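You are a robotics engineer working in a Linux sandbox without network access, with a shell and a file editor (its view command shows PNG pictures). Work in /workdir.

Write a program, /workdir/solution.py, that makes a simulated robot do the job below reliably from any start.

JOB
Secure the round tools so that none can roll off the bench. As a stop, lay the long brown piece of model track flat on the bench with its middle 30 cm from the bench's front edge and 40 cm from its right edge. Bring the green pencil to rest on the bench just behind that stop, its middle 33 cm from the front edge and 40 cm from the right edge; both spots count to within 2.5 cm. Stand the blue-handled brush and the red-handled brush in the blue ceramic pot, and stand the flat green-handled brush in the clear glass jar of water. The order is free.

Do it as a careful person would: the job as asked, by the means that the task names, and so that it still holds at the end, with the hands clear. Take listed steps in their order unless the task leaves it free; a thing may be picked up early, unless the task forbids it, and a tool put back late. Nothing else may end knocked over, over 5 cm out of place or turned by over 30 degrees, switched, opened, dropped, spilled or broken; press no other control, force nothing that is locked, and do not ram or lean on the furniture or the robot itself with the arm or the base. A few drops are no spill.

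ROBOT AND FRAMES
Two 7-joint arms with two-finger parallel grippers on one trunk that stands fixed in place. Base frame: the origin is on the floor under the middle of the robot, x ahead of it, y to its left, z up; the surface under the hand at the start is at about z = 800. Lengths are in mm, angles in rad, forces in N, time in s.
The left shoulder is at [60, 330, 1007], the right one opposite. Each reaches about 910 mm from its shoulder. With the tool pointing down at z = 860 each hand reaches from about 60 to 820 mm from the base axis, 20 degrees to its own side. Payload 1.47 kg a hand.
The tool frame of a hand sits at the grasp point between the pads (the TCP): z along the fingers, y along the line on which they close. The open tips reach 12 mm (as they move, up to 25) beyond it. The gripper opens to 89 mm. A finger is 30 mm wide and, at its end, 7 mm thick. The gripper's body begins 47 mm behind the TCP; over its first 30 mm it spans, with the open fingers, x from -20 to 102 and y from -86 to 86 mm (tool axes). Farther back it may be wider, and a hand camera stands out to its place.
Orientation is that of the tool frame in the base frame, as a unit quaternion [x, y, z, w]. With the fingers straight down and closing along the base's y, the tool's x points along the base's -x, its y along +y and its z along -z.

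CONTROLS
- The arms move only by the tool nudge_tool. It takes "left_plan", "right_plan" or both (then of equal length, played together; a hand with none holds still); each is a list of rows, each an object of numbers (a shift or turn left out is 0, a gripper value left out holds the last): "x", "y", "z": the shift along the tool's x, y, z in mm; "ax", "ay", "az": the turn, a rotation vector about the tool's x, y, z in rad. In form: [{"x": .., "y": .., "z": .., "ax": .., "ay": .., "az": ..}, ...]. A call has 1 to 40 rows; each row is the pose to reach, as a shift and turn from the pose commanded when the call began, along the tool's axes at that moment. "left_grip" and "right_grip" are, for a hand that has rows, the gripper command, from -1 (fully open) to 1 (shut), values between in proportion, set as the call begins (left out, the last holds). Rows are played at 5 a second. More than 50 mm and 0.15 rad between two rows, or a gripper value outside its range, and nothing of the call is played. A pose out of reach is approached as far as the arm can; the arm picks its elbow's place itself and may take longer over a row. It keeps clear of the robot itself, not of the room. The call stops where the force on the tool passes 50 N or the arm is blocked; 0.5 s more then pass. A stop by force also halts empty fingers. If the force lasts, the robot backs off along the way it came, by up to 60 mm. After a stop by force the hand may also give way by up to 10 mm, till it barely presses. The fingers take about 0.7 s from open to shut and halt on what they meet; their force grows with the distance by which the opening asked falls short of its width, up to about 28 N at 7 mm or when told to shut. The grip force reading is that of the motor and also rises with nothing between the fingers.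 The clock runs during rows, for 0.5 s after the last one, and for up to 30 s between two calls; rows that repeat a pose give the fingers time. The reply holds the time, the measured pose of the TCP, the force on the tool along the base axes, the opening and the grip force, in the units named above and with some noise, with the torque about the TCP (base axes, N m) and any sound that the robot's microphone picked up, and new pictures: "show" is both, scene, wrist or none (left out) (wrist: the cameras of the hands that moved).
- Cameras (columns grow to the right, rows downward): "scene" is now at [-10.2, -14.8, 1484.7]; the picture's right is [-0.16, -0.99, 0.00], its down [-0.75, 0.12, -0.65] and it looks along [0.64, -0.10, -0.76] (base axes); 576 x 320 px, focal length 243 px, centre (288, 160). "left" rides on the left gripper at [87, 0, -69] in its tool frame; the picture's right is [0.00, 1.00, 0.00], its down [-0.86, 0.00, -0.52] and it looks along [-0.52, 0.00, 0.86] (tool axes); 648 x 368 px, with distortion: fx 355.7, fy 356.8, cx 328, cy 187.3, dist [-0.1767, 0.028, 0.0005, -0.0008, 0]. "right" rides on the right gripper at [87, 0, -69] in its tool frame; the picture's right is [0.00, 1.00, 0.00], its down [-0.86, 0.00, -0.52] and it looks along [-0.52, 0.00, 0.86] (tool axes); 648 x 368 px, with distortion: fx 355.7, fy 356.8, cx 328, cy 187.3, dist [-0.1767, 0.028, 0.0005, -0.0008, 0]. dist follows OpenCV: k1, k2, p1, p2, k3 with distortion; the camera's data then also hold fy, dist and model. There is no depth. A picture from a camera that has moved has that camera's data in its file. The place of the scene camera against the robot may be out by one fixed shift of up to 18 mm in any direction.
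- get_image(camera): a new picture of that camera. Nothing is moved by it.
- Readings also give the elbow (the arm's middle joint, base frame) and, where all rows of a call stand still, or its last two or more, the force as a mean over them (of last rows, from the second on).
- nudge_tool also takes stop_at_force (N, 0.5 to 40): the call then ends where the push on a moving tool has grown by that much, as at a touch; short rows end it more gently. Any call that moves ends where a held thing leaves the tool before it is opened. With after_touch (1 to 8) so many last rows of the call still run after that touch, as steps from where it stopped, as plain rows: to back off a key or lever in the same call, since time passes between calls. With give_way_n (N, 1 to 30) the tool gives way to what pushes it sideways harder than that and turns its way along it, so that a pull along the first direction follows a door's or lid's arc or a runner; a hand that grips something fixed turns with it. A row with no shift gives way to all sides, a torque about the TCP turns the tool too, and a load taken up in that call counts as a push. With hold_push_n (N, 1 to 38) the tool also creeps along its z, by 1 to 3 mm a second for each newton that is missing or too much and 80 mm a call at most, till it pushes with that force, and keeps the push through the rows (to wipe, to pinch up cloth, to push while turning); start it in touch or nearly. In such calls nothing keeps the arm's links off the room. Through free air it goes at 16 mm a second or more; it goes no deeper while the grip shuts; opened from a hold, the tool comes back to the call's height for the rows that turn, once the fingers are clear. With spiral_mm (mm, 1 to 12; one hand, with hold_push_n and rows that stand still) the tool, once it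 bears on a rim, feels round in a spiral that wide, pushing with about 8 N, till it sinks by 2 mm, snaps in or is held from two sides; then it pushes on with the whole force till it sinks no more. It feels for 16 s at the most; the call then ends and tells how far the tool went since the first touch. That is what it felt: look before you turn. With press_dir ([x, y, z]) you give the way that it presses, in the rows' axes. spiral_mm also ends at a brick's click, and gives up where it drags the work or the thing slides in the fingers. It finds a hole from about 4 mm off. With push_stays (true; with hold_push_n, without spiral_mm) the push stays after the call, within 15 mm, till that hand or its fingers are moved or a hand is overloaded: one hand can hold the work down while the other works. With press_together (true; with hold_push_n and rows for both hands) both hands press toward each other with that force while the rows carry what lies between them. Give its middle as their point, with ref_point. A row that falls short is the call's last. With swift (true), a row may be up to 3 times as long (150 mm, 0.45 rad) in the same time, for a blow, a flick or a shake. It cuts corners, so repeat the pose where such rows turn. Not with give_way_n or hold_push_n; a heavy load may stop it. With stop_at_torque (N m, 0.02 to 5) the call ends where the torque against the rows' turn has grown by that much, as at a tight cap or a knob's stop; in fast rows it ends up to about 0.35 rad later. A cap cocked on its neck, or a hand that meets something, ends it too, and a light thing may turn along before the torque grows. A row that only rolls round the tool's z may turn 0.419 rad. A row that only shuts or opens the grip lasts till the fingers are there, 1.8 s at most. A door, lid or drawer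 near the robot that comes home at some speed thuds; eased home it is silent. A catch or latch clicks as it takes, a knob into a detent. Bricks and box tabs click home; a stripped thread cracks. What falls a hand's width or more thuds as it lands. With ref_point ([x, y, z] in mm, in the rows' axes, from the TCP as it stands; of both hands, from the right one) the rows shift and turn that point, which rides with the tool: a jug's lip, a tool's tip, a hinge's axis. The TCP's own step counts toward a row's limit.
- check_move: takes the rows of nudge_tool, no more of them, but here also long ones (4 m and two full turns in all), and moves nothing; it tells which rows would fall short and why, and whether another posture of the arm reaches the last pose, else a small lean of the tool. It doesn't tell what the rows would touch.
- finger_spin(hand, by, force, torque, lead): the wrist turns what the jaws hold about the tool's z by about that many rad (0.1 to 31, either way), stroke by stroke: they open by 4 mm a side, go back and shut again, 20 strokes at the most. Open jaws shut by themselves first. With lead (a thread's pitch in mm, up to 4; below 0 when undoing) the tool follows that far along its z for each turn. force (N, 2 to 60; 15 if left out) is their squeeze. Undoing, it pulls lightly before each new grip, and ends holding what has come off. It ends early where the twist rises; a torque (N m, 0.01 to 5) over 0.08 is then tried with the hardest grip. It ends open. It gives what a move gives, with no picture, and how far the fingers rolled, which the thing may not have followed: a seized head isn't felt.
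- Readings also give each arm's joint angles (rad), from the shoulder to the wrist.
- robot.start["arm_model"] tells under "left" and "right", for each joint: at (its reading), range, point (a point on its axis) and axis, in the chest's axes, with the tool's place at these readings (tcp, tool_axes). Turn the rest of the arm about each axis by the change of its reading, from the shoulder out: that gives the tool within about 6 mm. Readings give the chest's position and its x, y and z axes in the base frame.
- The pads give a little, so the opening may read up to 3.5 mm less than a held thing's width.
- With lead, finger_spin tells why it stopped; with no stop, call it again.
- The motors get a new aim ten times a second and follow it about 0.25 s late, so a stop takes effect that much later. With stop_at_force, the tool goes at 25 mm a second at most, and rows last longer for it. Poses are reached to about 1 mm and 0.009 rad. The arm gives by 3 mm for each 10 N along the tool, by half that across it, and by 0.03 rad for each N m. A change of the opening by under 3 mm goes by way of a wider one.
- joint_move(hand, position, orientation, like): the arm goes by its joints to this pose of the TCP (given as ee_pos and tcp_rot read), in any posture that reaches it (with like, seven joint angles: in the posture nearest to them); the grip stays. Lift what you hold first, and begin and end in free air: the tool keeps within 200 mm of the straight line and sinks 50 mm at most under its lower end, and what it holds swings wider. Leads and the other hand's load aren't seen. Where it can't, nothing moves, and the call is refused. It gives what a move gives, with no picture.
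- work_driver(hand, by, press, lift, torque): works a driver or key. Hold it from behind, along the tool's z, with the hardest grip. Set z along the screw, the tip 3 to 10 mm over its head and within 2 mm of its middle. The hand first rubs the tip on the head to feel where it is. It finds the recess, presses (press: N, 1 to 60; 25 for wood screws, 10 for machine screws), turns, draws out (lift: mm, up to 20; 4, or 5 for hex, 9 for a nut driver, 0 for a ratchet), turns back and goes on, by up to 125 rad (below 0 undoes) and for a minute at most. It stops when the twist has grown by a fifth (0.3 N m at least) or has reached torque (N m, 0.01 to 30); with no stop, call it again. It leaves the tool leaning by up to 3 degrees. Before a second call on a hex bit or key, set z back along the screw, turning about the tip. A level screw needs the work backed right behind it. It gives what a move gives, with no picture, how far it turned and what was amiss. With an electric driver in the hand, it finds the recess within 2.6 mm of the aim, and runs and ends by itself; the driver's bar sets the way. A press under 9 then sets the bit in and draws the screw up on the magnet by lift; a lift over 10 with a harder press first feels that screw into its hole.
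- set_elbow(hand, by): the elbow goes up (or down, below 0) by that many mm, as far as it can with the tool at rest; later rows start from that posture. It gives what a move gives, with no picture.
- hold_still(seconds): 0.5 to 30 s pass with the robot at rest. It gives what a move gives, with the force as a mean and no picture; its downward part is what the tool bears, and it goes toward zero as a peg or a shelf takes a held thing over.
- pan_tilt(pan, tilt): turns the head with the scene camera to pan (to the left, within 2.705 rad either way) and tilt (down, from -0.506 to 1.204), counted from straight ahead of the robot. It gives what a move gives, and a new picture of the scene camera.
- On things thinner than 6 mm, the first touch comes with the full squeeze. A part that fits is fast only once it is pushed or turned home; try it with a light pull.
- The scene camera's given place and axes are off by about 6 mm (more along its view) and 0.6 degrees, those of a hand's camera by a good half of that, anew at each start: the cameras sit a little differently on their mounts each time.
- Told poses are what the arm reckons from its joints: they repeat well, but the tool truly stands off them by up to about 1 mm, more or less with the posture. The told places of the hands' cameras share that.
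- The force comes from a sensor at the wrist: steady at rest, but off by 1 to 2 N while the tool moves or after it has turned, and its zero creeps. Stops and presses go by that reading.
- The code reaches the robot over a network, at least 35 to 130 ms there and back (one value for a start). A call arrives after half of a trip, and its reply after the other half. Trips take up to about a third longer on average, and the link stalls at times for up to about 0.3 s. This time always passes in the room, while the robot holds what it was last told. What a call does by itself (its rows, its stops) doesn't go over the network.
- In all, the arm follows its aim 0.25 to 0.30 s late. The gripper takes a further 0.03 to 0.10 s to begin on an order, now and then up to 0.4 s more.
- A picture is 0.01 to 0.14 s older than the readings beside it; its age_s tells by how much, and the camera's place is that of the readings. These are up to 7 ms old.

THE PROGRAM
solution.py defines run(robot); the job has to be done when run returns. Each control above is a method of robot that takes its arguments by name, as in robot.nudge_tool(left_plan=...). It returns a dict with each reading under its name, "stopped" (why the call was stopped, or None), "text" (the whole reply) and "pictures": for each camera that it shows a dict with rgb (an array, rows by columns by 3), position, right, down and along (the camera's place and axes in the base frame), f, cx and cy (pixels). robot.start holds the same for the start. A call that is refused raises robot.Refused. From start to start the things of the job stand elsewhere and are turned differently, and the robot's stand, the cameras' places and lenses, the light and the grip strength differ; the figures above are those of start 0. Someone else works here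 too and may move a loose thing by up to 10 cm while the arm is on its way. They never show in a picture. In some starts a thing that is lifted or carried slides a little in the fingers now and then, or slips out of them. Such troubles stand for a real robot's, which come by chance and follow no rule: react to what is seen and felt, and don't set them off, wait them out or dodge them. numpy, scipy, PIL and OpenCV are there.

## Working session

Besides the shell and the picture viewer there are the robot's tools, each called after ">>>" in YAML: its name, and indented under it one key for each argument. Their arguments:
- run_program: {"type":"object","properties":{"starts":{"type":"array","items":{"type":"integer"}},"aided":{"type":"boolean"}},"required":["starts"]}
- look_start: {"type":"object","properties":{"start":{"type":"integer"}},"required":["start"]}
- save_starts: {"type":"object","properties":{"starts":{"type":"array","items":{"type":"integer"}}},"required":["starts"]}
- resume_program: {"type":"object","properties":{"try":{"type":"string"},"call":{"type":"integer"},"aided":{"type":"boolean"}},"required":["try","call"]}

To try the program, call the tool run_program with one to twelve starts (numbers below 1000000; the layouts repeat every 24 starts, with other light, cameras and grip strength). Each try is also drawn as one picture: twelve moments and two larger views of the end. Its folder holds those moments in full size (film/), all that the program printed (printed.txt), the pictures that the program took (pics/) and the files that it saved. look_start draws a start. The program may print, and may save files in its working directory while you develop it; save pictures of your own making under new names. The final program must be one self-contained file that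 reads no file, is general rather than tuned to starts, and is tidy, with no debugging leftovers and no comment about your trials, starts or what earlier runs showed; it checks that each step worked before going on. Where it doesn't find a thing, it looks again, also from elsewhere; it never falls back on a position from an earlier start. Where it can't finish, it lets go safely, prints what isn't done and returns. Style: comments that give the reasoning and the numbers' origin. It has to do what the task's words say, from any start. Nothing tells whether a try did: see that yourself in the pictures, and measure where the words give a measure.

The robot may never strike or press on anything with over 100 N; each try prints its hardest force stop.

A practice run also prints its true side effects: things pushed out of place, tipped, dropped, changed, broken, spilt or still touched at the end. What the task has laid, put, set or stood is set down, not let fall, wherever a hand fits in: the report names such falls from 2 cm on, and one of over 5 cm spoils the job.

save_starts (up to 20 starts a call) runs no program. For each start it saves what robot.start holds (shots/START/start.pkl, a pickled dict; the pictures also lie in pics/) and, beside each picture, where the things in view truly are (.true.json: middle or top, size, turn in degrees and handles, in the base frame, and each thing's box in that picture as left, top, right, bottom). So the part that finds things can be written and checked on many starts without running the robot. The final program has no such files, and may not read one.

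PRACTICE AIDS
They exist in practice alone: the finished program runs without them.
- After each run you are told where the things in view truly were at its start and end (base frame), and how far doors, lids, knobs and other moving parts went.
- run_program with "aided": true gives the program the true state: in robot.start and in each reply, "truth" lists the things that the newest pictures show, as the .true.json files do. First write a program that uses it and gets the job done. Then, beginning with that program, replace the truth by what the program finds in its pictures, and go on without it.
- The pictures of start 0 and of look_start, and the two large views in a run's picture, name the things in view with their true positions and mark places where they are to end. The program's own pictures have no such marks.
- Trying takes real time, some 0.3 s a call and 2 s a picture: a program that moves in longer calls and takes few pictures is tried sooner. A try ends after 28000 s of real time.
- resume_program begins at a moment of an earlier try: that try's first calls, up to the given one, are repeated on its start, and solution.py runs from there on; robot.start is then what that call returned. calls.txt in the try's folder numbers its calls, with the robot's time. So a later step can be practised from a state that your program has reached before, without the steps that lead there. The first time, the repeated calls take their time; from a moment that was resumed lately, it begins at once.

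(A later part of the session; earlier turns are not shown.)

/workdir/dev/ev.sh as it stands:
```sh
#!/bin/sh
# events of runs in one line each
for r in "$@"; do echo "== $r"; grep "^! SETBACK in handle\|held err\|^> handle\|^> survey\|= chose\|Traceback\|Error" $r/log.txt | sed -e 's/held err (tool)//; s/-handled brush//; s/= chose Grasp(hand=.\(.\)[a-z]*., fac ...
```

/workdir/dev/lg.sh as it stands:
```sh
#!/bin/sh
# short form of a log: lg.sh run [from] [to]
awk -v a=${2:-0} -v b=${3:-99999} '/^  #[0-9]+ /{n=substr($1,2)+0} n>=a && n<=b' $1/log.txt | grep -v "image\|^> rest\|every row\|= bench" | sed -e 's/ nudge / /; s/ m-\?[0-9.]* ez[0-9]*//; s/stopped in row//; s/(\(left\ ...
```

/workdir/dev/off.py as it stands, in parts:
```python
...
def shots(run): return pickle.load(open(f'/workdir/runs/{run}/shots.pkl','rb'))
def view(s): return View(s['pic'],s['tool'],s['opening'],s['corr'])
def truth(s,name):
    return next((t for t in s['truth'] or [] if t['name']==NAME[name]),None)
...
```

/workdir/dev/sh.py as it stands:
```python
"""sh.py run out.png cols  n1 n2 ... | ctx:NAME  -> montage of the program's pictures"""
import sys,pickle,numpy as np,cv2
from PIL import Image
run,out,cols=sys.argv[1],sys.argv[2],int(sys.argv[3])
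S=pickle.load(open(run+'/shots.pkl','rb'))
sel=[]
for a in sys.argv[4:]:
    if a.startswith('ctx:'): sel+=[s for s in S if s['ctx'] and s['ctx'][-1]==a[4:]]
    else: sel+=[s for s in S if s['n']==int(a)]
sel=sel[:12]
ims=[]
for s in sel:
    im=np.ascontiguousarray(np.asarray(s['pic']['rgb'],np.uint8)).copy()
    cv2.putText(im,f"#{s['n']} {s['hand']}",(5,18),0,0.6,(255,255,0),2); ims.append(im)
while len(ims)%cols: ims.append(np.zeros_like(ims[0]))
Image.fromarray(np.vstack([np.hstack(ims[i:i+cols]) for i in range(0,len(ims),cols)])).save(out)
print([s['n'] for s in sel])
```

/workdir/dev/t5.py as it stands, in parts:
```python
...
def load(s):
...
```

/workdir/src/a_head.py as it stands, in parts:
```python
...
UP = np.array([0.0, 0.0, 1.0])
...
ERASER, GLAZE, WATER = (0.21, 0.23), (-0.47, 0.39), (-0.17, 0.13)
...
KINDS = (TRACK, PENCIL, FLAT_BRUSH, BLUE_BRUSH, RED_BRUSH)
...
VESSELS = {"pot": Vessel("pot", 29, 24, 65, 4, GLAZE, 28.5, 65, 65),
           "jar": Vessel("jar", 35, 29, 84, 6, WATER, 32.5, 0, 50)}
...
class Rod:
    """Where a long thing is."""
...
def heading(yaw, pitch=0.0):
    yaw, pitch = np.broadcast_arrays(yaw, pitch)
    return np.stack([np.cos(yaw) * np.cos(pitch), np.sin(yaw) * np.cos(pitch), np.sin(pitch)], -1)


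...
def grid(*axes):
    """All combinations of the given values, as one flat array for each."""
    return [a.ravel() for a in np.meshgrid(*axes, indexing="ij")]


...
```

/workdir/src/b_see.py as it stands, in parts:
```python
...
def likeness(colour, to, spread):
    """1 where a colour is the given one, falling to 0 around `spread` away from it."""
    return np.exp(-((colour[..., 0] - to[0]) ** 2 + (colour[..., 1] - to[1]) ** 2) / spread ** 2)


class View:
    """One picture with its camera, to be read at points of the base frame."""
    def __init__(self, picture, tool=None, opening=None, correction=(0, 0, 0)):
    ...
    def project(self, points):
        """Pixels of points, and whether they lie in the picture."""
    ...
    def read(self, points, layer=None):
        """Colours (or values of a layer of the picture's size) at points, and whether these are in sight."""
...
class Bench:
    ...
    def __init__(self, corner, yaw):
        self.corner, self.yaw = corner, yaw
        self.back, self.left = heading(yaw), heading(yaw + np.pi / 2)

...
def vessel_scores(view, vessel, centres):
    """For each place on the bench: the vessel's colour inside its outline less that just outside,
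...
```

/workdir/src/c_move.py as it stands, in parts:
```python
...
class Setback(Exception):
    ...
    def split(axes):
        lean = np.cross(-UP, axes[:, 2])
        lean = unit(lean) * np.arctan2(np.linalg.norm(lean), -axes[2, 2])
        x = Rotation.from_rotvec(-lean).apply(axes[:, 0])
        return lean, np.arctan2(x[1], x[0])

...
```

>>> run_program:
  starts: [1,2,5,6,7]
  aided: true

```text
start 1: the program ran to its end; ended at 443 s after 238 calls; force stops 0; side effects: none; picture: runs/010_start1/film.png
truly, at the start (base frame, mm): long model track middle [355.0, -200.0, 802.0], turned -90.0 degrees; hobby bench middle [668.0, 547.0, 400.0], turned -90.0 degrees; pencil middle [596.0, 48.0, 804.0], turned -90.0 degrees; round paintbrush middle [421.0, 9.0, 804.0], turned -81.0 degrees; stick pot middle [420.0, 232.0, 833.0], turned -167.0 degrees; stubby paintbrush middle [700.0, -105.0, 812.0], turned -90.0 degrees; flat paintbrush middle [634.0, 214.0, 806.0], turned 178.0 degrees; rinse jar middle [685.0, 116.0, 842.0], turned 124.0 degrees; shaker cup middle [550.0, -370.0, 865.0], slid to -0.0 (shut 0.0, open 4.0)
truly, at the end (base frame, mm): long model track middle [491.0, -46.0, 802.0], turned 90.0 degrees; hobby bench middle [668.0, 547.0, 400.0], turned -90.0 degrees; pencil middle [520.0, -47.0, 804.0], turned 89.0 degrees; round paintbrush middle [421.0, 262.0, 878.0], turned 88.0 degrees; stick pot middle [420.0, 232.0, 833.0], turned -167.0 degrees; stubby paintbrush middle [430.0, 257.0, 875.0], turned 81.0 degrees; flat paintbrush middle [706.0, 123.0, 884.0], turned -165.0 degrees; rinse jar middle [685.0, 116.0, 842.0], turned 124.0 degrees
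truly, parts that move: shaker cup slides from 0 (shut) to 4 (open) mm: -0 at the start, -0 to -0 on the way, -0 at the end; second bench drawer unit drawer slides from 0 (shut) to 475 (open) mm: 0 at the start, 0 to 0 on the way, 0 at the end; dial turns from 0 (shut) to 355 (open) degrees: 0 at the start, 0 to 0 on the way, 0 at the end; booth light switch turns from -24 (shut) to 24 (open) degrees: 24 at the start, 24 to 24 on the way, 24 at the end
The track: it is not between the fingers.
All five things are in place.

start 2: the program ran to its end; ended at 367 s after 207 calls; force stops 0; side effects: none; picture: runs/010_start2/film.png
truly, at the start (base frame, mm): long model track middle [445.0, -144.0, 802.0], turned -90.0 degrees; hobby bench middle [718.0, 547.0, 400.0], turned -90.0 degrees; pencil middle [251.0, -88.0, 804.0], turned -90.0 degrees; round paintbrush middle [363.0, 22.0, 804.0], turned -35.0 degrees; stick pot middle [282.0, 337.0, 833.0], turned -60.0 degrees; stubby paintbrush middle [750.0, -105.0, 812.0], turned -90.0 degrees; flat paintbrush middle [711.0, 193.0, 806.0], turned -8.0 degrees; rinse jar middle [606.0, 98.0, 842.0], turned -67.0 degrees
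truly, at the end (base frame, mm): long model track middle [538.0, -44.0, 802.0], turned -90.0 degrees; hobby bench middle [718.0, 547.0, 400.0], turned -90.0 degrees; pencil middle [569.0, -50.0, 804.0], turned -90.0 degrees; round paintbrush middle [266.0, 363.0, 877.0], turned 122.0 degrees; stick pot middle [282.0, 337.0, 833.0], turned -60.0 degrees; stubby paintbrush middle [262.0, 355.0, 875.0], turned 126.0 degrees; flat paintbrush middle [599.0, 77.0, 884.0], turned 76.0 degrees; rinse jar middle [606.0, 98.0, 842.0], turned -67.0 degrees
truly, parts that move: shaker cup slides from 0 (shut) to 4 (open) mm: -0 at the start, -0 to -0 on the way, -0 at the end; second bench drawer unit drawer slides from 0 (shut) to 475 (open) mm: 0 at the start, 0 to 0 on the way, 0 at the end
All five things are in place.

start 5: the program ran to its end; ended at 429 s after 241 calls; force stops 0; side effects: none; picture: runs/010_start5/film.png
truly, at the start (base frame, mm): long model track middle [356.0, -309.0, 802.0], turned -90.0 degrees; hobby bench middle [668.0, 497.0, 400.0], turned -90.0 degrees; pencil middle [262.0, -36.0, 804.0], turned -90.0 degrees; round paintbrush middle [285.0, -313.0, 804.0], turned -74.0 degrees; stick pot middle [256.0, 351.0, 833.0], turned -65.0 degrees; stubby paintbrush middle [700.0, -155.0, 812.0], turned -90.0 degrees; flat paintbrush middle [541.0, 126.0, 806.0], turned 177.0 degrees; rinse jar middle [682.0, 33.0, 842.0], turned -47.0 degrees; shaker cup middle [550.0, -420.0, 865.0], slid to -0.0 (shut 0.0, open 4.0); paint shaker middle [550.0, -420.0, 828.0], turned -90.0 degrees; brush rest middle [700.0, -200.0, 810.0], turned -90.0 degrees; stirring stick middle [710.0, -300.0, 801.0], turned 0.0 degrees
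truly, at the end (base frame, mm): long model track middle [490.0, -94.0, 802.0], turned -90.0 degrees; hobby bench middle [668.0, 497.0, 400.0], turned -90.0 degrees; pencil middle [520.0, -98.0, 804.0], turned 90.0 degrees; round paintbrush middle [240.0, 377.0, 878.0], turned 119.0 degrees; stick pot middle [256.0, 351.0, 833.0], turned -65.0 degrees; stubby paintbrush middle [251.0, 378.0, 876.0], turned 116.0 degrees; flat paintbrush middle [688.0, 11.0, 884.0], turned 102.0 degrees; rinse jar middle [682.0, 33.0, 842.0], turned -47.0 degrees; shaker cup middle [550.0, -420.0, 865.0], slid to -0.0 (shut 0.0, open 4.0)
truly, parts that move: shaker cup slides from 0 (shut) to 4 (open) mm: -0 at the start, -0 to -0 on the way, -0 at the end; second bench drawer unit drawer slides from 0 (shut) to 475 (open) mm: 0 at the start, 0 to 0 on the way, 0 at the end; dial turns from 0 (shut) to 355 (open) degrees: 0 at the start, 0 to 0 on the way, 0 at the end
All five things are in place.

start 6: the program ran to its end; ended at 355 s after 206 calls; force stops 0; side effects: none; picture: runs/010_start6/film.png
truly, at the start (base frame, mm): long model track middle [357.0, -101.0, 802.0], turned -90.0 degrees; hobby bench middle [668.0, 547.0, 400.0], turned -90.0 degrees; pencil middle [273.0, -6.0, 804.0], turned -90.0 degrees; round paintbrush middle [246.0, -184.0, 804.0], turned -93.0 degrees; stick pot middle [318.0, 306.0, 833.0], turned -23.0 degrees; stubby paintbrush middle [700.0, -105.0, 812.0], turned -90.0 degrees; flat paintbrush middle [690.0, 235.0, 806.0], turned 13.0 degrees; rinse jar middle [736.0, 99.0, 842.0], turned -56.0 degrees; shaker cup middle [550.0, -370.0, 865.0], slid to -0.0 (shut 0.0, open 4.0)
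truly, at the end (base frame, mm): long model track middle [490.0, -49.0, 802.0], turned 90.0 degrees; hobby bench middle [668.0, 547.0, 400.0], turned -90.0 degrees; pencil middle [520.0, -46.0, 804.0], turned -90.0 degrees; round paintbrush middle [301.0, 331.0, 878.0], turned 130.0 degrees; stick pot middle [318.0, 306.0, 833.0], turned -23.0 degrees; stubby paintbrush middle [342.0, 319.0, 875.0], turned 40.0 degrees; flat paintbrush middle [756.0, 109.0, 884.0], turned -150.0 degrees; rinse jar middle [736.0, 99.0, 842.0], turned -56.0 degrees
truly, parts that move: shaker cup slides from 0 (shut) to 4 (open) mm: -0 at the start, -0 to -0 on the way, -0 at the end; second bench drawer unit drawer slides from 0 (shut) to 475 (open) mm: 0 at the start, 0 to 0 on the way, 0 at the end; dial turns from 0 (shut) to 355 (open) degrees: 0 at the start, 0 to 0 on the way, 0 at the end; booth fan switch turns from -24 (shut) to 24 (open) degrees: -24 at the start, -24 to -24 on the way, -24 at the end; booth light switch turns from -24 (shut) to 24 (open) degrees: 24 at the start, 24 to 24 on the way, 24 at the end; top left small parts cabinet drawer slides from 0 (shut) to 125 (open) mm: 0 at the start, 0 to 0 on the way, 0 at the end
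All five things are in place.

start 7: the program ran to its end; ended at 380 s after 207 calls; force stops 0; side effects: none; picture: runs/010_start7/film.png
truly, at the start (base frame, mm): long model track middle [374.0, -129.0, 802.0], turned -90.0 degrees; hobby bench middle [668.0, 547.0, 400.0], turned -90.0 degrees; pencil middle [435.0, -132.0, 804.0], turned -90.0 degrees; round paintbrush middle [605.0, -21.0, 804.0], turned 116.0 degrees; stick pot middle [221.0, 46.0, 833.0], turned -54.0 degrees; stubby paintbrush middle [700.0, -105.0, 812.0], turned -90.0 degrees; flat paintbrush middle [501.0, 216.0, 806.0], turned 126.0 degrees; rinse jar middle [713.0, 104.0, 842.0], turned -81.0 degrees; shaker cup middle [550.0, -370.0, 865.0], slid to -0.0 (shut 0.0, open 4.0); paint shaker middle [550.0, -370.0, 828.0], turned -90.0 degrees; brush rest middle [700.0, -150.0, 810.0], turned -90.0 degrees; stirring stick middle [710.0, -250.0, 801.0], turned 0.0 degrees; craft stick middle [710.0, -300.0, 801.0], turned -2.0 degrees; craft stick middle [714.0, -323.0, 801.0], turned 2.0 degrees
truly, at the end (base frame, mm): long model track middle [488.0, -51.0, 802.0], turned 90.0 degrees; hobby bench middle [668.0, 547.0, 400.0], turned -90.0 degrees; pencil middle [517.0, -51.0, 804.0], turned 90.0 degrees; round paintbrush middle [205.0, 72.0, 879.0], turned 108.0 degrees; stick pot middle [221.0, 46.0, 833.0], turned -54.0 degrees; stubby paintbrush middle [201.0, 28.0, 874.0], turned -146.0 degrees; flat paintbrush middle [735.0, 107.0, 884.0], turned -165.0 degrees; rinse jar middle [713.0, 104.0, 842.0], turned -81.0 degrees
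truly, parts that move: shaker cup slides from 0 (shut) to 4 (open) mm: -0 at the start, -0 to -0 on the way, -0 at the end; second bench drawer unit drawer slides from 0 (shut) to 475 (open) mm: 0 at the start, 0 to 0 on the way, 0 at the end; dial turns from 0 (shut) to 355 (open) degrees: 0 at the start, 0 to 0 on the way, 0 at the end
All five things are in place.
```

```bash
cd /workdir
dev/ev.sh runs/010_start[12567]; for r in runs/010_start[12567]; do grep -c "fall short" $r/log.txt; done | paste -sd' '; grep -h "fall short" runs/010_start*/log.txt | sed 's/.*(row [0-9]*: //; s/; short.*//' | sort | uniq -c
```

```text
== runs/010_start1
 > survey 
 > track  G(r 1 0 87) !! it is not between the fingers > survey 
 > track  G(l 1 0 87) [2,-0/0]
 > pencil  G(l 1 0 86) [-0,0/0]
 > green  G(l 1 0.3 105) [-2,0/1]
 > blue  G(r 1 0.65 98) [-0,1/2]
 > red  = chose None G(r -1 0 60) G(r 1 0.5 89) [7,-5/7] > survey 
== runs/010_start2
 > survey 
 > track  G(r 1 0 87) [-4,0/0]
 > pencil  G(l -1 0 86) [2,0/7]
 > green  G(l 1 0.5 112) [-0,-1/3] [-3,-2/0]
 > blue  G(r 1 0.65 98) [-2,-1/1]
 > red  = chose None G(r 1 0.3 60) G(r 1 0.5 89) [8,-6/7] > survey 
== runs/010_start5
 > survey 
 > track  G(r 1 0 87) [-3,0/0]
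 > pencil  G(r 1 0 86) [1,1/2]
 > green  G(l 1 0.5 112) [-1,-0/1]
 > blue  G(r 1 0.65 98) [0,0/1]
 > red  = chose None G(r -1 0 60) = chose None G(r -1 0 78) [-4,-8/7]
 > red  G(l 1 0.65 96) [-0,1/4] > survey 
== runs/010_start6
 > survey 
 > track  G(r 1 0 87) [-2,0/0]
 > pencil  G(r 1 0 86) [1,0/4]
 > green  G(l 1 0.65 120) [-2,-2/1]
 > blue  G(l 1 0.5 98) [2,1/2]
 > red  G(r 1 0.3 89) G(r 1 0.3 89) [10,-5/7] > survey 
== runs/010_start7
 > survey 
 > track  G(r 1 0 87) [-0,0/0]
 > pencil  G(r -1 0 86) [1,0/3]
 > green  G(r 1 0.65 112) [-3,-2/1]
 > blue  G(l 1 0.3 98) [2,0/3]
 > red  = chose None G(r 1 0 60) G(r 1 0.3 89) [9,-7/7] > survey 
0 0 7 0 0
      3 the arm is stretched
      4 the arm would meet the other arm
```

>>> run_program:
  starts: [8,9,10,11,27,28]
  aided: true

```text
start 8: the program ran to its end; ended at 401 s after 216 calls; force stops 0; side effects: none; picture: runs/011_start8/film.png
truly, at the start (base frame, mm): long model track middle [351.0, -336.0, 802.0], turned -90.0 degrees; hobby bench middle [668.0, 597.0, 400.0], turned -90.0 degrees; pencil middle [332.0, -13.0, 804.0], turned -90.0 degrees; round paintbrush middle [325.0, -183.0, 804.0], turned -25.0 degrees; stick pot middle [339.0, 295.0, 833.0], turned 150.0 degrees; stubby paintbrush middle [700.0, -55.0, 812.0], turned -90.0 degrees; flat paintbrush middle [494.0, 272.0, 806.0], turned 77.0 degrees; rinse jar middle [703.0, 110.0, 842.0], turned 145.0 degrees; shaker cup middle [550.0, -320.0, 865.0], slid to -0.0 (shut 0.0, open 4.0); mixing cup middle [665.0, 355.0, 823.0], turned -90.0 degrees; paint shaker middle [550.0, -320.0, 828.0], turned -90.0 degrees; left-hand brick wing wall middle [545.0, 476.0, 806.0], turned -87.0 degrees
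truly, at the end (base frame, mm): long model track middle [490.0, 1.0, 802.0], turned 90.0 degrees; hobby bench middle [668.0, 597.0, 400.0], turned -90.0 degrees; pencil middle [521.0, 2.0, 804.0], turned 90.0 degrees; round paintbrush middle [370.0, 294.0, 879.0], turned -11.0 degrees; stick pot middle [339.0, 295.0, 833.0], turned 150.0 degrees; stubby paintbrush middle [348.0, 321.0, 875.0], turned 57.0 degrees; flat paintbrush middle [725.0, 113.0, 884.0], turned -179.0 degrees; rinse jar middle [703.0, 110.0, 842.0], turned 145.0 degrees; booth light switch middle [670.0, 738.0, 1181.0], turned to 24.0 degrees (shut -24.0, open 24.0); booth fan switch middle [656.0, 792.0, 1181.0], turned to -24.0 degrees (shut -24.0, open 24.0)
truly, parts that move: shaker cup slides from 0 (shut) to 4 (open) mm: -0 at the start, -0 to -0 on the way, -0 at the end; second bench drawer unit drawer slides from 0 (shut) to 475 (open) mm: 0 at the start, 0 to 0 on the way, 0 at the end; third bench drawer unit drawer slides from 0 (shut) to 475 (open) mm: 0 at the start, 0 to 0 on the way, 0 at the end; dial turns from 0 (shut) to 355 (open) degrees: 0 at the start, 0 to 0 on the way, 0 at the end; booth light switch turns from -24 (shut) to 24 (open) degrees: 24 at the start, 24 to 24 on the way, 24 at the end; booth fan switch turns from -24 (shut) to 24 (open) degrees: -24 at the start, -24 to -24 on the way, -24 at the end
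All five things are in place.

start 9: the program ran to its end; ended at 466 s after 261 calls; force stops 0; side effects: none; picture: runs/011_start9/film.png
truly, at the start (base frame, mm): long model track middle [392.0, -382.0, 802.0], turned -90.0 degrees; hobby bench middle [668.0, 547.0, 400.0], turned -90.0 degrees; pencil middle [473.0, -79.0, 804.0], turned -90.0 degrees; round paintbrush middle [224.0, -231.0, 804.0], turned 82.0 degrees; stick pot middle [354.0, 354.0, 833.0], turned 58.0 degrees; stubby paintbrush middle [700.0, -105.0, 812.0], turned -90.0 degrees; flat paintbrush middle [564.0, 164.0, 806.0], turned 3.0 degrees; rinse jar middle [572.0, 87.0, 842.0], turned -81.0 degrees; shaker cup middle [550.0, -370.0, 865.0], slid to -0.0 (shut 0.0, open 4.0)
truly, at the end (base frame, mm): long model track middle [489.0, -50.0, 802.0], turned -90.0 degrees; hobby bench middle [668.0, 547.0, 400.0], turned -90.0 degrees; pencil middle [519.0, -44.0, 804.0], turned 90.0 degrees; round paintbrush middle [324.0, 350.0, 878.0], turned -174.0 degrees; stick pot middle [354.0, 354.0, 833.0], turned 58.0 degrees; stubby paintbrush middle [325.0, 360.0, 877.0], turned 177.0 degrees; flat paintbrush middle [559.0, 69.0, 885.0], turned 66.0 degrees; rinse jar middle [572.0, 87.0, 842.0], turned -81.0 degrees; booth fan switch middle [656.0, 742.0, 1181.0], turned to -24.0 degrees (shut -24.0, open 24.0); booth light switch middle [670.0, 688.0, 1181.0], turned to 24.0 degrees (shut -24.0, open 24.0)
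truly, parts that move: shaker cup slides from 0 (shut) to 4 (open) mm: -0 at the start, -0 to -0 on the way, -0 at the end; booth light switch turns from -24 (shut) to 24 (open) degrees: 24 at the start, 24 to 24 on the way, 24 at the end; booth fan switch turns from -24 (shut) to 24 (open) degrees: -24 at the start, -24 to -24 on the way, -24 at the end
The pencil: it is not between the fingers.
All five things are in place.

start 10: the program ran to its end; ended at 423 s after 240 calls; force stops 0; side effects: none; picture: runs/011_start10/film.png
truly, at the start (base frame, mm): long model track middle [399.0, -117.0, 802.0], turned -90.0 degrees; hobby bench middle [668.0, 597.0, 400.0], turned -90.0 degrees; pencil middle [240.0, -62.0, 804.0], turned -90.0 degrees; round paintbrush middle [462.0, -264.0, 804.0], turned 96.0 degrees; stick pot middle [310.0, 486.0, 833.0], turned -126.0 degrees; stubby paintbrush middle [700.0, -55.0, 812.0], turned -90.0 degrees; flat paintbrush middle [481.0, 292.0, 806.0], turned 85.0 degrees; rinse jar middle [673.0, 129.0, 842.0], turned 113.0 degrees; shaker cup middle [550.0, -320.0, 865.0], slid to -0.0 (shut 0.0, open 4.0)
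truly, at the end (base frame, mm): long model track middle [491.0, 7.0, 802.0], turned 90.0 degrees; hobby bench middle [668.0, 597.0, 400.0], turned -90.0 degrees; pencil middle [522.0, 0.0, 804.0], turned -90.0 degrees; round paintbrush middle [282.0, 473.0, 878.0], turned -157.0 degrees; stick pot middle [310.0, 486.0, 833.0], turned -126.0 degrees; flat paintbrush middle [683.0, 109.0, 884.0], turned 122.0 degrees; rinse jar middle [673.0, 129.0, 842.0], turned 113.0 degrees
truly, parts that move: shaker cup slides from 0 (shut) to 4 (open) mm: -0 at the start, -0 to -0 on the way, -0 at the end; dial turns from 0 (shut) to 355 (open) degrees: 0 at the start, 0 to 0 on the way, 0 at the end
All five things are in place.

start 11: the program ran to its end; ended at 1041 s after 557 calls; force stops 0; side effects: none; picture: runs/011_start11/film.png
truly, at the start (base frame, mm): long model track middle [414.0, -260.0, 802.0], turned -90.0 degrees; hobby bench middle [668.0, 547.0, 400.0], turned -90.0 degrees; pencil middle [586.0, 30.0, 804.0], turned -90.0 degrees; round paintbrush middle [396.0, -48.0, 804.0], turned -73.0 degrees; stick pot middle [404.0, 302.0, 833.0], turned 12.0 degrees; stubby paintbrush middle [700.0, -105.0, 812.0], turned -90.0 degrees; flat paintbrush middle [579.0, 287.0, 806.0], turned -106.0 degrees; rinse jar middle [717.0, 104.0, 842.0], turned 36.0 degrees; shaker cup middle [550.0, -370.0, 865.0], slid to -0.0 (shut 0.0, open 4.0); paint shaker middle [550.0, -370.0, 828.0], turned -90.0 degrees
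truly, at the end (base frame, mm): long model track middle [487.0, -53.0, 802.0], turned 90.0 degrees; hobby bench middle [668.0, 547.0, 400.0], turned -90.0 degrees; pencil middle [517.0, -47.0, 804.0], turned 90.0 degrees; round paintbrush middle [401.0, 332.0, 878.0], turned 104.0 degrees; stick pot middle [404.0, 302.0, 833.0], turned 12.0 degrees; stubby paintbrush middle [393.0, 327.0, 874.0], turned 110.0 degrees; flat paintbrush middle [575.0, 148.0, 806.0], turned 30.0 degrees; rinse jar middle [717.0, 104.0, 842.0], turned 36.0 degrees
truly, parts that move: shaker cup slides from 0 (shut) to 4 (open) mm: -0 at the start, -0 to -0 on the way, -0 at the end; dial turns from 0 (shut) to 355 (open) degrees: 0 at the start, 0 to 0 on the way, 0 at the end; third bench drawer unit drawer slides from 0 (shut) to 475 (open) mm: 0 at the start, 0 to 0 on the way, 0 at the end; booth light switch turns from -24 (shut) to 24 (open) degrees: 24 at the start, 24 to 24 on the way, 24 at the end
The track: it is not between the fingers.
The green-handled brush: the jar is not in sight.
The green-handled brush: the jar is not in sight.
The green-handled brush: the jar is not in sight.
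The green-handled brush: the jar is not in sight.
The green-handled brush: the jar is not in sight.
The green-handled brush: the jar is not in sight.
The green-handled brush: the jar is not in sight.
Not done: green-handled brush.

start 27: the program ran to its end; ended at 575 s after 319 calls; force stops 0; side effects: none; picture: runs/011_start27/film.png
truly, at the start (base frame, mm): long model track middle [360.0, -383.0, 802.0], turned -90.0 degrees; hobby bench middle [668.0, 547.0, 400.0], turned -90.0 degrees; pencil middle [303.0, -139.0, 804.0], turned -90.0 degrees; round paintbrush middle [458.0, -291.0, 804.0], turned 106.0 degrees; stick pot middle [354.0, 404.0, 833.0], turned -37.0 degrees; stubby paintbrush middle [700.0, -105.0, 812.0], turned -90.0 degrees; flat paintbrush middle [533.0, 259.0, 806.0], turned 26.0 degrees; rinse jar middle [582.0, 114.0, 842.0], turned -23.0 degrees; shaker cup middle [550.0, -370.0, 865.0], slid to -0.0 (shut 0.0, open 4.0); paint shaker middle [550.0, -370.0, 828.0], turned -90.0 degrees; brush rest middle [700.0, -150.0, 810.0], turned -90.0 degrees; stirring stick middle [710.0, -250.0, 801.0], turned 0.0 degrees; craft stick middle [710.0, -300.0, 801.0], turned -2.0 degrees; craft stick middle [714.0, -323.0, 801.0], turned 2.0 degrees; craft stick middle [718.0, -346.0, 801.0], turned 1.0 degrees; craft stick middle [710.0, -369.0, 801.0], turned -1.0 degrees
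truly, at the end (base frame, mm): long model track middle [489.0, -49.0, 802.0], turned 90.0 degrees; hobby bench middle [668.0, 547.0, 400.0], turned -90.0 degrees; pencil middle [520.0, -49.0, 804.0], turned 90.0 degrees; round paintbrush middle [340.0, 431.0, 878.0], turned 117.0 degrees; stick pot middle [354.0, 404.0, 833.0], turned -37.0 degrees; stubby paintbrush middle [334.0, 423.0, 875.0], turned 124.0 degrees; flat paintbrush middle [577.0, 92.0, 884.0], turned 74.0 degrees; rinse jar middle [582.0, 114.0, 842.0], turned -23.0 degrees; booth fan switch middle [656.0, 742.0, 1181.0], turned to -24.0 degrees (shut -24.0, open 24.0); booth light switch middle [670.0, 688.0, 1181.0], turned to 24.0 degrees (shut -24.0, open 24.0)
truly, parts that move: shaker cup slides from 0 (shut) to 4 (open) mm: -0 at the start, -0 to -0 on the way, -0 at the end; booth light switch turns from -24 (shut) to 24 (open) degrees: 24 at the start, 24 to 24 on the way, 24 at the end; third bench drawer unit drawer slides from 0 (shut) to 475 (open) mm: 0 at the start, 0 to 0 on the way, 0 at the end; booth fan switch turns from -24 (shut) to 24 (open) degrees: -24 at the start, -24 to -24 on the way, -24 at the end
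The track: it is not between the fingers.
The blue-handled brush: the pot is not in sight.
All five things are in place.

start 28: the program ran to its end; ended at 465 s after 247 calls; force stops 0; side effects: none; picture: runs/011_start28/film.png
truly, at the start (base frame, mm): long model track middle [406.0, -154.0, 802.0], turned -90.0 degrees; hobby bench middle [668.0, 547.0, 400.0], turned -90.0 degrees; pencil middle [263.0, 36.0, 804.0], turned -90.0 degrees; round paintbrush middle [271.0, -294.0, 804.0], turned 1.0 degrees; stick pot middle [409.0, 144.0, 833.0], turned 3.0 degrees; stubby paintbrush middle [700.0, -105.0, 812.0], turned -90.0 degrees; flat paintbrush middle [658.0, 355.0, 806.0], turned -4.0 degrees; rinse jar middle [704.0, 90.0, 842.0], turned -7.0 degrees; shaker cup middle [550.0, -370.0, 865.0], slid to -0.0 (shut 0.0, open 4.0); paint shaker middle [550.0, -370.0, 828.0], turned -90.0 degrees; mixing cup middle [665.0, 305.0, 823.0], turned -90.0 degrees
truly, at the end (base frame, mm): long model track middle [488.0, -49.0, 802.0], turned -90.0 degrees; hobby bench middle [668.0, 547.0, 400.0], turned -90.0 degrees; pencil middle [518.0, -50.0, 804.0], turned 90.0 degrees; round paintbrush middle [395.0, 171.0, 878.0], turned 119.0 degrees; stick pot middle [409.0, 144.0, 833.0], turned 3.0 degrees; stubby paintbrush middle [386.0, 164.0, 879.0], turned 131.0 degrees; flat paintbrush middle [712.0, 69.0, 884.0], turned 105.0 degrees; rinse jar middle [704.0, 90.0, 842.0], turned -7.0 degrees
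truly, parts that move: shaker cup slides from 0 (shut) to 4 (open) mm: -0 at the start, -0 to -0 on the way, -0 at the end; second bench drawer unit drawer slides from 0 (shut) to 475 (open) mm: 0 at the start, 0 to 0 on the way, 0 at the end; dial turns from 0 (shut) to 355 (open) degrees: 0 at the start, 0 to 0 on the way, 0 at the end; second left small parts cabinet drawer slides from 0 (shut) to 125 (open) mm: 0 at the start, 0 to 0 on the way, 0 at the end; top left small parts cabinet drawer slides from 0 (shut) to 125 (open) mm: 0 at the start, 0 to 0 on the way, 0 at the end; booth light switch turns from -24 (shut) to 24 (open) degrees: 24 at the start, 24 to 24 on the way, 24 at the end; booth fan switch turns from -24 (shut) to 24 (open) degrees: -24 at the start, -24 to -24 on the way, -24 at the end
The track: the right hand did not get there: stopped in row 25 (right hand): the held thing left the tool; the commanded pose is now the measured one.
All five things are in place.
```

```bash
cd /workdir && dev/ev.sh runs/011_start10 runs/011_start27 runs/011_start28; grep "= red\|= pot" runs/011_start10/log.txt | tail -4; python3 - <<'E'
import pickle,cv2,numpy as np
from PIL import Image
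ims=[]
for run,k in (('011_start11',0),('011_start11',3),('011_start27',1),('011_start27',2)):
    S=[s for s in pickle.load(open(f'/workdir/runs/{run}/shots.pkl','rb')) if s['ctx'][-1]=='aim']
    s=S[k]; print(run,s['n'],[ (t['name'],t['centre']) for t in s['truth'] if 'pot' in t['name'] or 'jar' in t['name']]); ims.append(np.asarray(s['pic']['rgb'],np.uint8))
Image.fromarray(np.vstack([np.hstack(ims[:2]),np.hstack(ims[2:])])).save('/tmp/a.png')
E
grep -B6 -A3 "left the tool" runs/011_start28/log.txt | head -12 | cut -c1-200
```

```text
== runs/011_start10
 > survey 
 > track  G(r 1 0 87) [4,0/0]
 > pencil  G(l -1 0 86) [3,0/4]
 > green  G(l 1 0.65 112) [1,-0/1]
 > blue  G(l 1 0.65 98) [1,2/1]
 > red  = chose None G(r 1 0.3 78) [9,-6/7]
 > red  G(l 1 0.65 96) [2,1/2] [2,0/-2] > survey 
== runs/011_start27
 > survey 
 > track  G(r 1 0 87) !! it is not between the fingers > survey 
 > track  G(r 1 0 87) [0,0/0]
 > pencil  G(l -1 0 86) [2,-0/1]
 > green  G(l 1 0.65 112) [-2,-2/1]
 > blue  G(r 1 0.65 98) [0,-0/1] !! the pot is not in sight [0,1/1] > survey 
 > blue  G(l 1 0.65 98) [1,-2/1]
 > red  = chose None G(r 1 0 60) [13,-8/7]
 > red  G(l 1 0.65 96) [1,-2/1] > survey 
== runs/011_start28
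 > survey 
 > track  G(r 1 0 87) [-1,-0/0] [-5,32/0] !! the right hand did not get there: stopped in row 25 (right hand): the held thing left the tool > survey 
 > track  G(r -1 0 87) [-2,-0/0]
 > pencil  G(l -1 0 86) [1,0/1]
 > green  G(l 1 0.65 112) [1,1/1]
 > blue  G(r 1 0.5 98) [1,1/2]
 > red  G(r 1 0.3 89) G(r 1 0.5 89) [8,-5/7] > survey 
= red-handled brush mid[273.8 482.4 875. ] yaw-150 pitch57 s0.57 ERR[-9.2  0.4  1. ] true yaw-163.0 tilt95 STANDING
= pot [307.3 486.6 800. ] ERR [-2.7  0.6]
= red-handled brush mid[286.3 483.5 875.6] yaw-155 pitch57 s0.53 ERR[3.3 1.5 1.6] true yaw-163.0 tilt95 STANDING
= pot [311.3 485.  800. ] ERR [ 1.3 -1. ]
011_start11 111 [('stick pot', [404.0, 302.0, 833.0]), ('rinse jar', [717.0, 104.0, 842.0])]
011_start11 249 [('stick pot', [404.0, 302.0, 833.0]), ('rinse jar', [717.0, 104.0, 842.0])]
011_start27 139 [('stick pot', [354.0, 404.0, 833.0]), ('rinse jar', [582.0, 114.0, 842.0])]
011_start27 191 [('stick pot', [354.0, 404.0, 833.0]), ('rinse jar', [582.0, 114.0, 842.0])]
  #32 nudge right n4 t69.2 p[408.1, -155.3, 852.0] w16.0 F[0.1, 0.0, 0.0] q[-0.9 -0.4  1.4  2.5  0.5  0.8  1.7] m2.3 ez1285 
    held err (tool) [-0.6  0.1 -0.2] tilt 0 vs 0
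= held [87.4  0.  23. ] [-100.     0.     0.3] track mid[ 408.1 -155.6  828.8] yaw90 pitch-0 s0.92 ERR[ 0.1 -0.6 -0.2] true yaw-90.0 tilt0
> lay right 
> carry right 
  #33 check ['right_plan'] every row is in reach
  #34 nudge right n26 t75.1 p[478.6, -61.4, 857.1] w0.0 F[-0.3, -0.3, -0.4] q[-1.8 -0.3  2.3  2.1  0.3  0.9 -0.9] m-0.4 ez1271 stopped in row 25 (right hand): the held thing left the tool
    held err (tool) [-5.1 -9.6 31.9] tilt 0 vs 0
! SETBACK in carry the right hand did not get there: stopped in row 25 (right hand): the held thing left the tool; the commanded pose is now the measured one
! SETBACK in lay the right hand did not get there: stopped in row 25 (right hand): the held thing left the tool; the commanded pose is now the measured one
! SETBACK in handle the right hand did not get there: stopped in row 25 (right hand): the held thing left the tool; the commanded pose is now the measured one
> free_hands 
```

View /tmp/a.png

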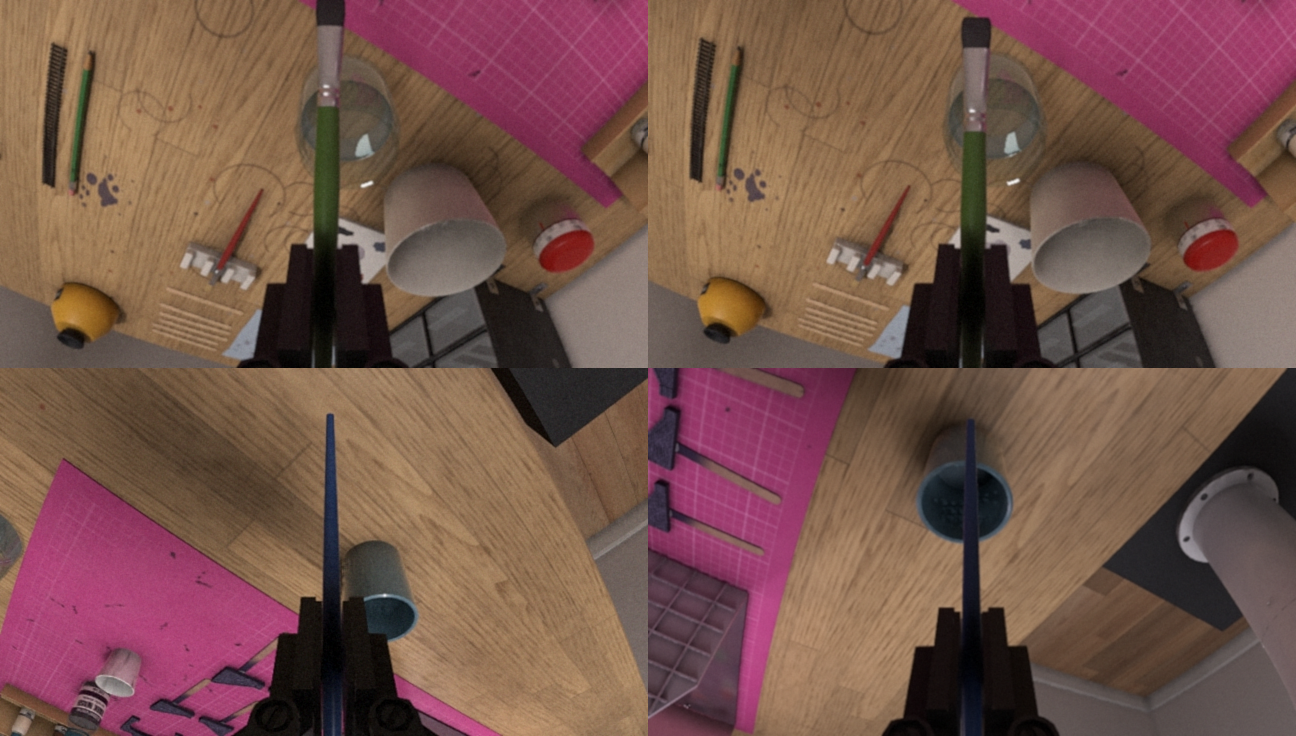

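```bash
cd /workdir && cat > dev/e_aim.py <<'E'
import sys,glob; sys.path.insert(0,'/workdir/dev')
from off import *
K={k.name:k for k in KINDS}
rows=[]
for run in sorted(glob.glob('/workdir/runs/0*')):
    run=run.split('/')[-1]
    if run<'008' or not glob.glob(f'/workdir/runs/{run}/shots.pkl'): continue
    for s in shots(run):
        if s['ctx'][-1]!='aim' or not s['truth']: continue
        name,foot,along=s['held'][s['hand']]; k=K[name]; t=truth(s,k.vessel)
        if t is None: continue
        c=np.array([*t['centre'][:2],800.])
        v=View(s['pic'],s['tool'],s['opening'],s['corr'],*([Rod(k,foot,along)] if 'held' in View.__init__.__code__.co_varnames else []))
        x,y=grid(*[np.arange(-132,133,4.)]*2); far=c+np.stack([x,y,0*x],-1)
        sc,sh=vessel_scores(v,VESSELS[k.vessel],far)[:2]; other=sc[np.hypot(x,y)>25].max()
        x,y=grid(*[np.arange(-12,13.)]*2); near=c+np.stack([x,y,0*x],-1)
        sc,sh=vessel_scores(v,VESSELS[k.vessel],near)[:2]; i=sc.argmax()
        col=v.read(c+np.array([[0,15,50],[0,-15,50],[15,0,50],[-15,0,50.]]))[0]
        rows.append((k.vessel,run,s['n'],round(float(sc[i]),2),round(float(sh[i]),2),round(float(other),2),(near[i]-c)[:2],np.median(col,0)))
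for name in ('jar','pot'):
    R=[r for r in rows if r[0]==name]; e=np.array([np.linalg.norm(r[6]) for r in R])
    print(name,len(R),'score median',np.median([r[3] for r in R]),'err mean/max',e.mean().round(1),e.max().round(1),'worst other',max(r[5] for r in R))
    for r in sorted(R,key=lambda r:r[3])[:int(sys.argv[1]) if sys.argv[1:] else 6]: print('  ',*r[1:])
E
python3 dev/e_aim.py 14
```

```text
jar 22 score median 0.44 err mean/max 3.0 5.1 worst other 0.48
   011_start11 295 0.36 1.0 0.22 [-2.  1.] [-0.19  0.2  -0.17]
   011_start11 249 0.38 1.0 0.21 [-3.  2.] [-0.17  0.21 -0.11]
   011_start11 341 0.38 1.0 0.23 [-3.  3.] [-0.17  0.21 -0.11]
   011_start11 387 0.38 1.0 0.26 [-3.  2.] [-0.2   0.21 -0.12]
   011_start11 111 0.39 1.0 0.24 [0. 3.] [-0.26 -0.03 -0.48]
   011_start11 203 0.39 1.0 0.25 [-1.  3.] [-0.16  0.21  0.  ]
   011_start11 157 0.4 1.0 0.21 [-3.  3.] [-0.18  0.2  -0.13]
   009_start2 100 0.42 1.0 0.19 [0. 2.] [-0.12  0.1  -0.24]
   011_start27 111 0.42 1.0 0.2 [-1.  2.] [-0.1   0.16 -0.15]
   011_start28 118 0.43 1.0 0.29 [ 4. -2.] [-0.14  0.1  -0.42]
   010_start2 80 0.44 1.0 0.2 [-2.  3.] [-0.14  0.14 -0.23]
   011_start10 91 0.44 1.0 0.31 [ 1. -3.] [-0.14  0.13 -0.26]
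   010_start5 80 0.45 1.0 0.22 [-2. -1.] [-0.28 -0.03 -0.49]
   011_start8 92 0.47 1.0 0.38 [3. 4.] [-0.12  0.17 -0.16]
pot 32 score median 0.84 err mean/max 2.8 6.4 worst other 0.27
   011_start27 139 0.34 0.42 0.1 [-2. -3.] [-0.41  0.36 -0.72]
   010_start7 138 0.67 1.0 0.22 [2. 2.] [-0.21  0.34 -0.89]
   010_start7 107 0.73 1.0 0.21 [ 1. -1.] [-0.52  0.45 -1.29]
   010_start5 167 0.75 1.0 0.24 [3. 1.] [-0.47  0.38 -1.37]
   010_start2 138 0.76 1.0 0.16 [-3. -2.] [-0.47  0.38 -1.04]
   009_start4 166 0.77 1.0 0.22 [-4.  0.] [ 0.12  0.31 -0.74]
   011_start11 464 0.78 1.0 0.22 [ 4. -3.] [-0.48  0.36 -1.26]
   010_start6 137 0.79 1.0 0.27 [ 0. -1.] [-0.51  0.39 -1.17]
   011_start8 145 0.79 1.0 0.2 [-2.  1.] [-0.46  0.39 -1.15]
   011_start9 188 0.81 1.0 0.22 [1. 1.] [-0.08  0.26 -1.23]
   009_start1 277 0.82 1.0 0.23 [-1.  0.] [-0.46  0.39 -1.3 ]
   009_start3 181 0.82 1.0 0.25 [ 3. -1.] [-0.35  0.36 -1.16]
   011_start10 167 0.82 1.0 0.23 [-2.  1.] [-0.41  0.32 -1.09]
   011_start28 176 0.83 1.0 0.25 [ 0. -2.] [-0.48  0.39 -1.68]
```

```bash
cd /workdir && cat > /tmp/t.py <<'E'
import sys,glob; sys.path.insert(0,'/workdir/dev')
from off import *
out=[]
for run,n in (('011_start11',295),('009_start2',100),('011_start27',111),('011_start28',118),('011_start10',91),('011_start8',92)):
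    s=next(s for s in shots(run) if s['n']==n and s['ctx'][-1]=='aim'); v=view(s); c=np.array([*truth(s,'jar')['centre'][:2],800.])
    u,w=v.project(c+45*UP)[0].astype(int); w=max(w,90)
    crop=lambda im: cv2.resize(np.ascontiguousarray(im[w-90:w+90,u-100:u+100]),None,fx=1.1,fy=1.1)
    im=np.ascontiguousarray(s['pic']['rgb'],np.uint8); ov=im.copy()
    for r,z,col in ((32.5,0,(255,0,0)),(32.5,50,(0,255,0)),(35,84,(255,255,0))):
        for p in v.project(c+z*UP+r*heading(np.arange(0,6.28,0.2)))[0]: cv2.circle(ov,tuple(p.round().astype(int)),1,col,-1)
    layer=np.clip(-v.colour[...,0]/0.11,0,1)*np.minimum(1,2*likeness(v.colour,WATER,0.17))
    g=lambda a: np.dstack([np.clip(a*255,0,255).astype(np.uint8)]*3)
    out.append(np.vstack([crop(im),crop(ov),crop(g(layer)),crop(g(0.3-v.colour[...,0]/0.35)),crop(g(0.3+v.colour[...,1]/0.35))]))
Image.fromarray(np.hstack(out)).save('/tmp/a.png')
E
python3 /tmp/t.py
```

```text
(no output)
```

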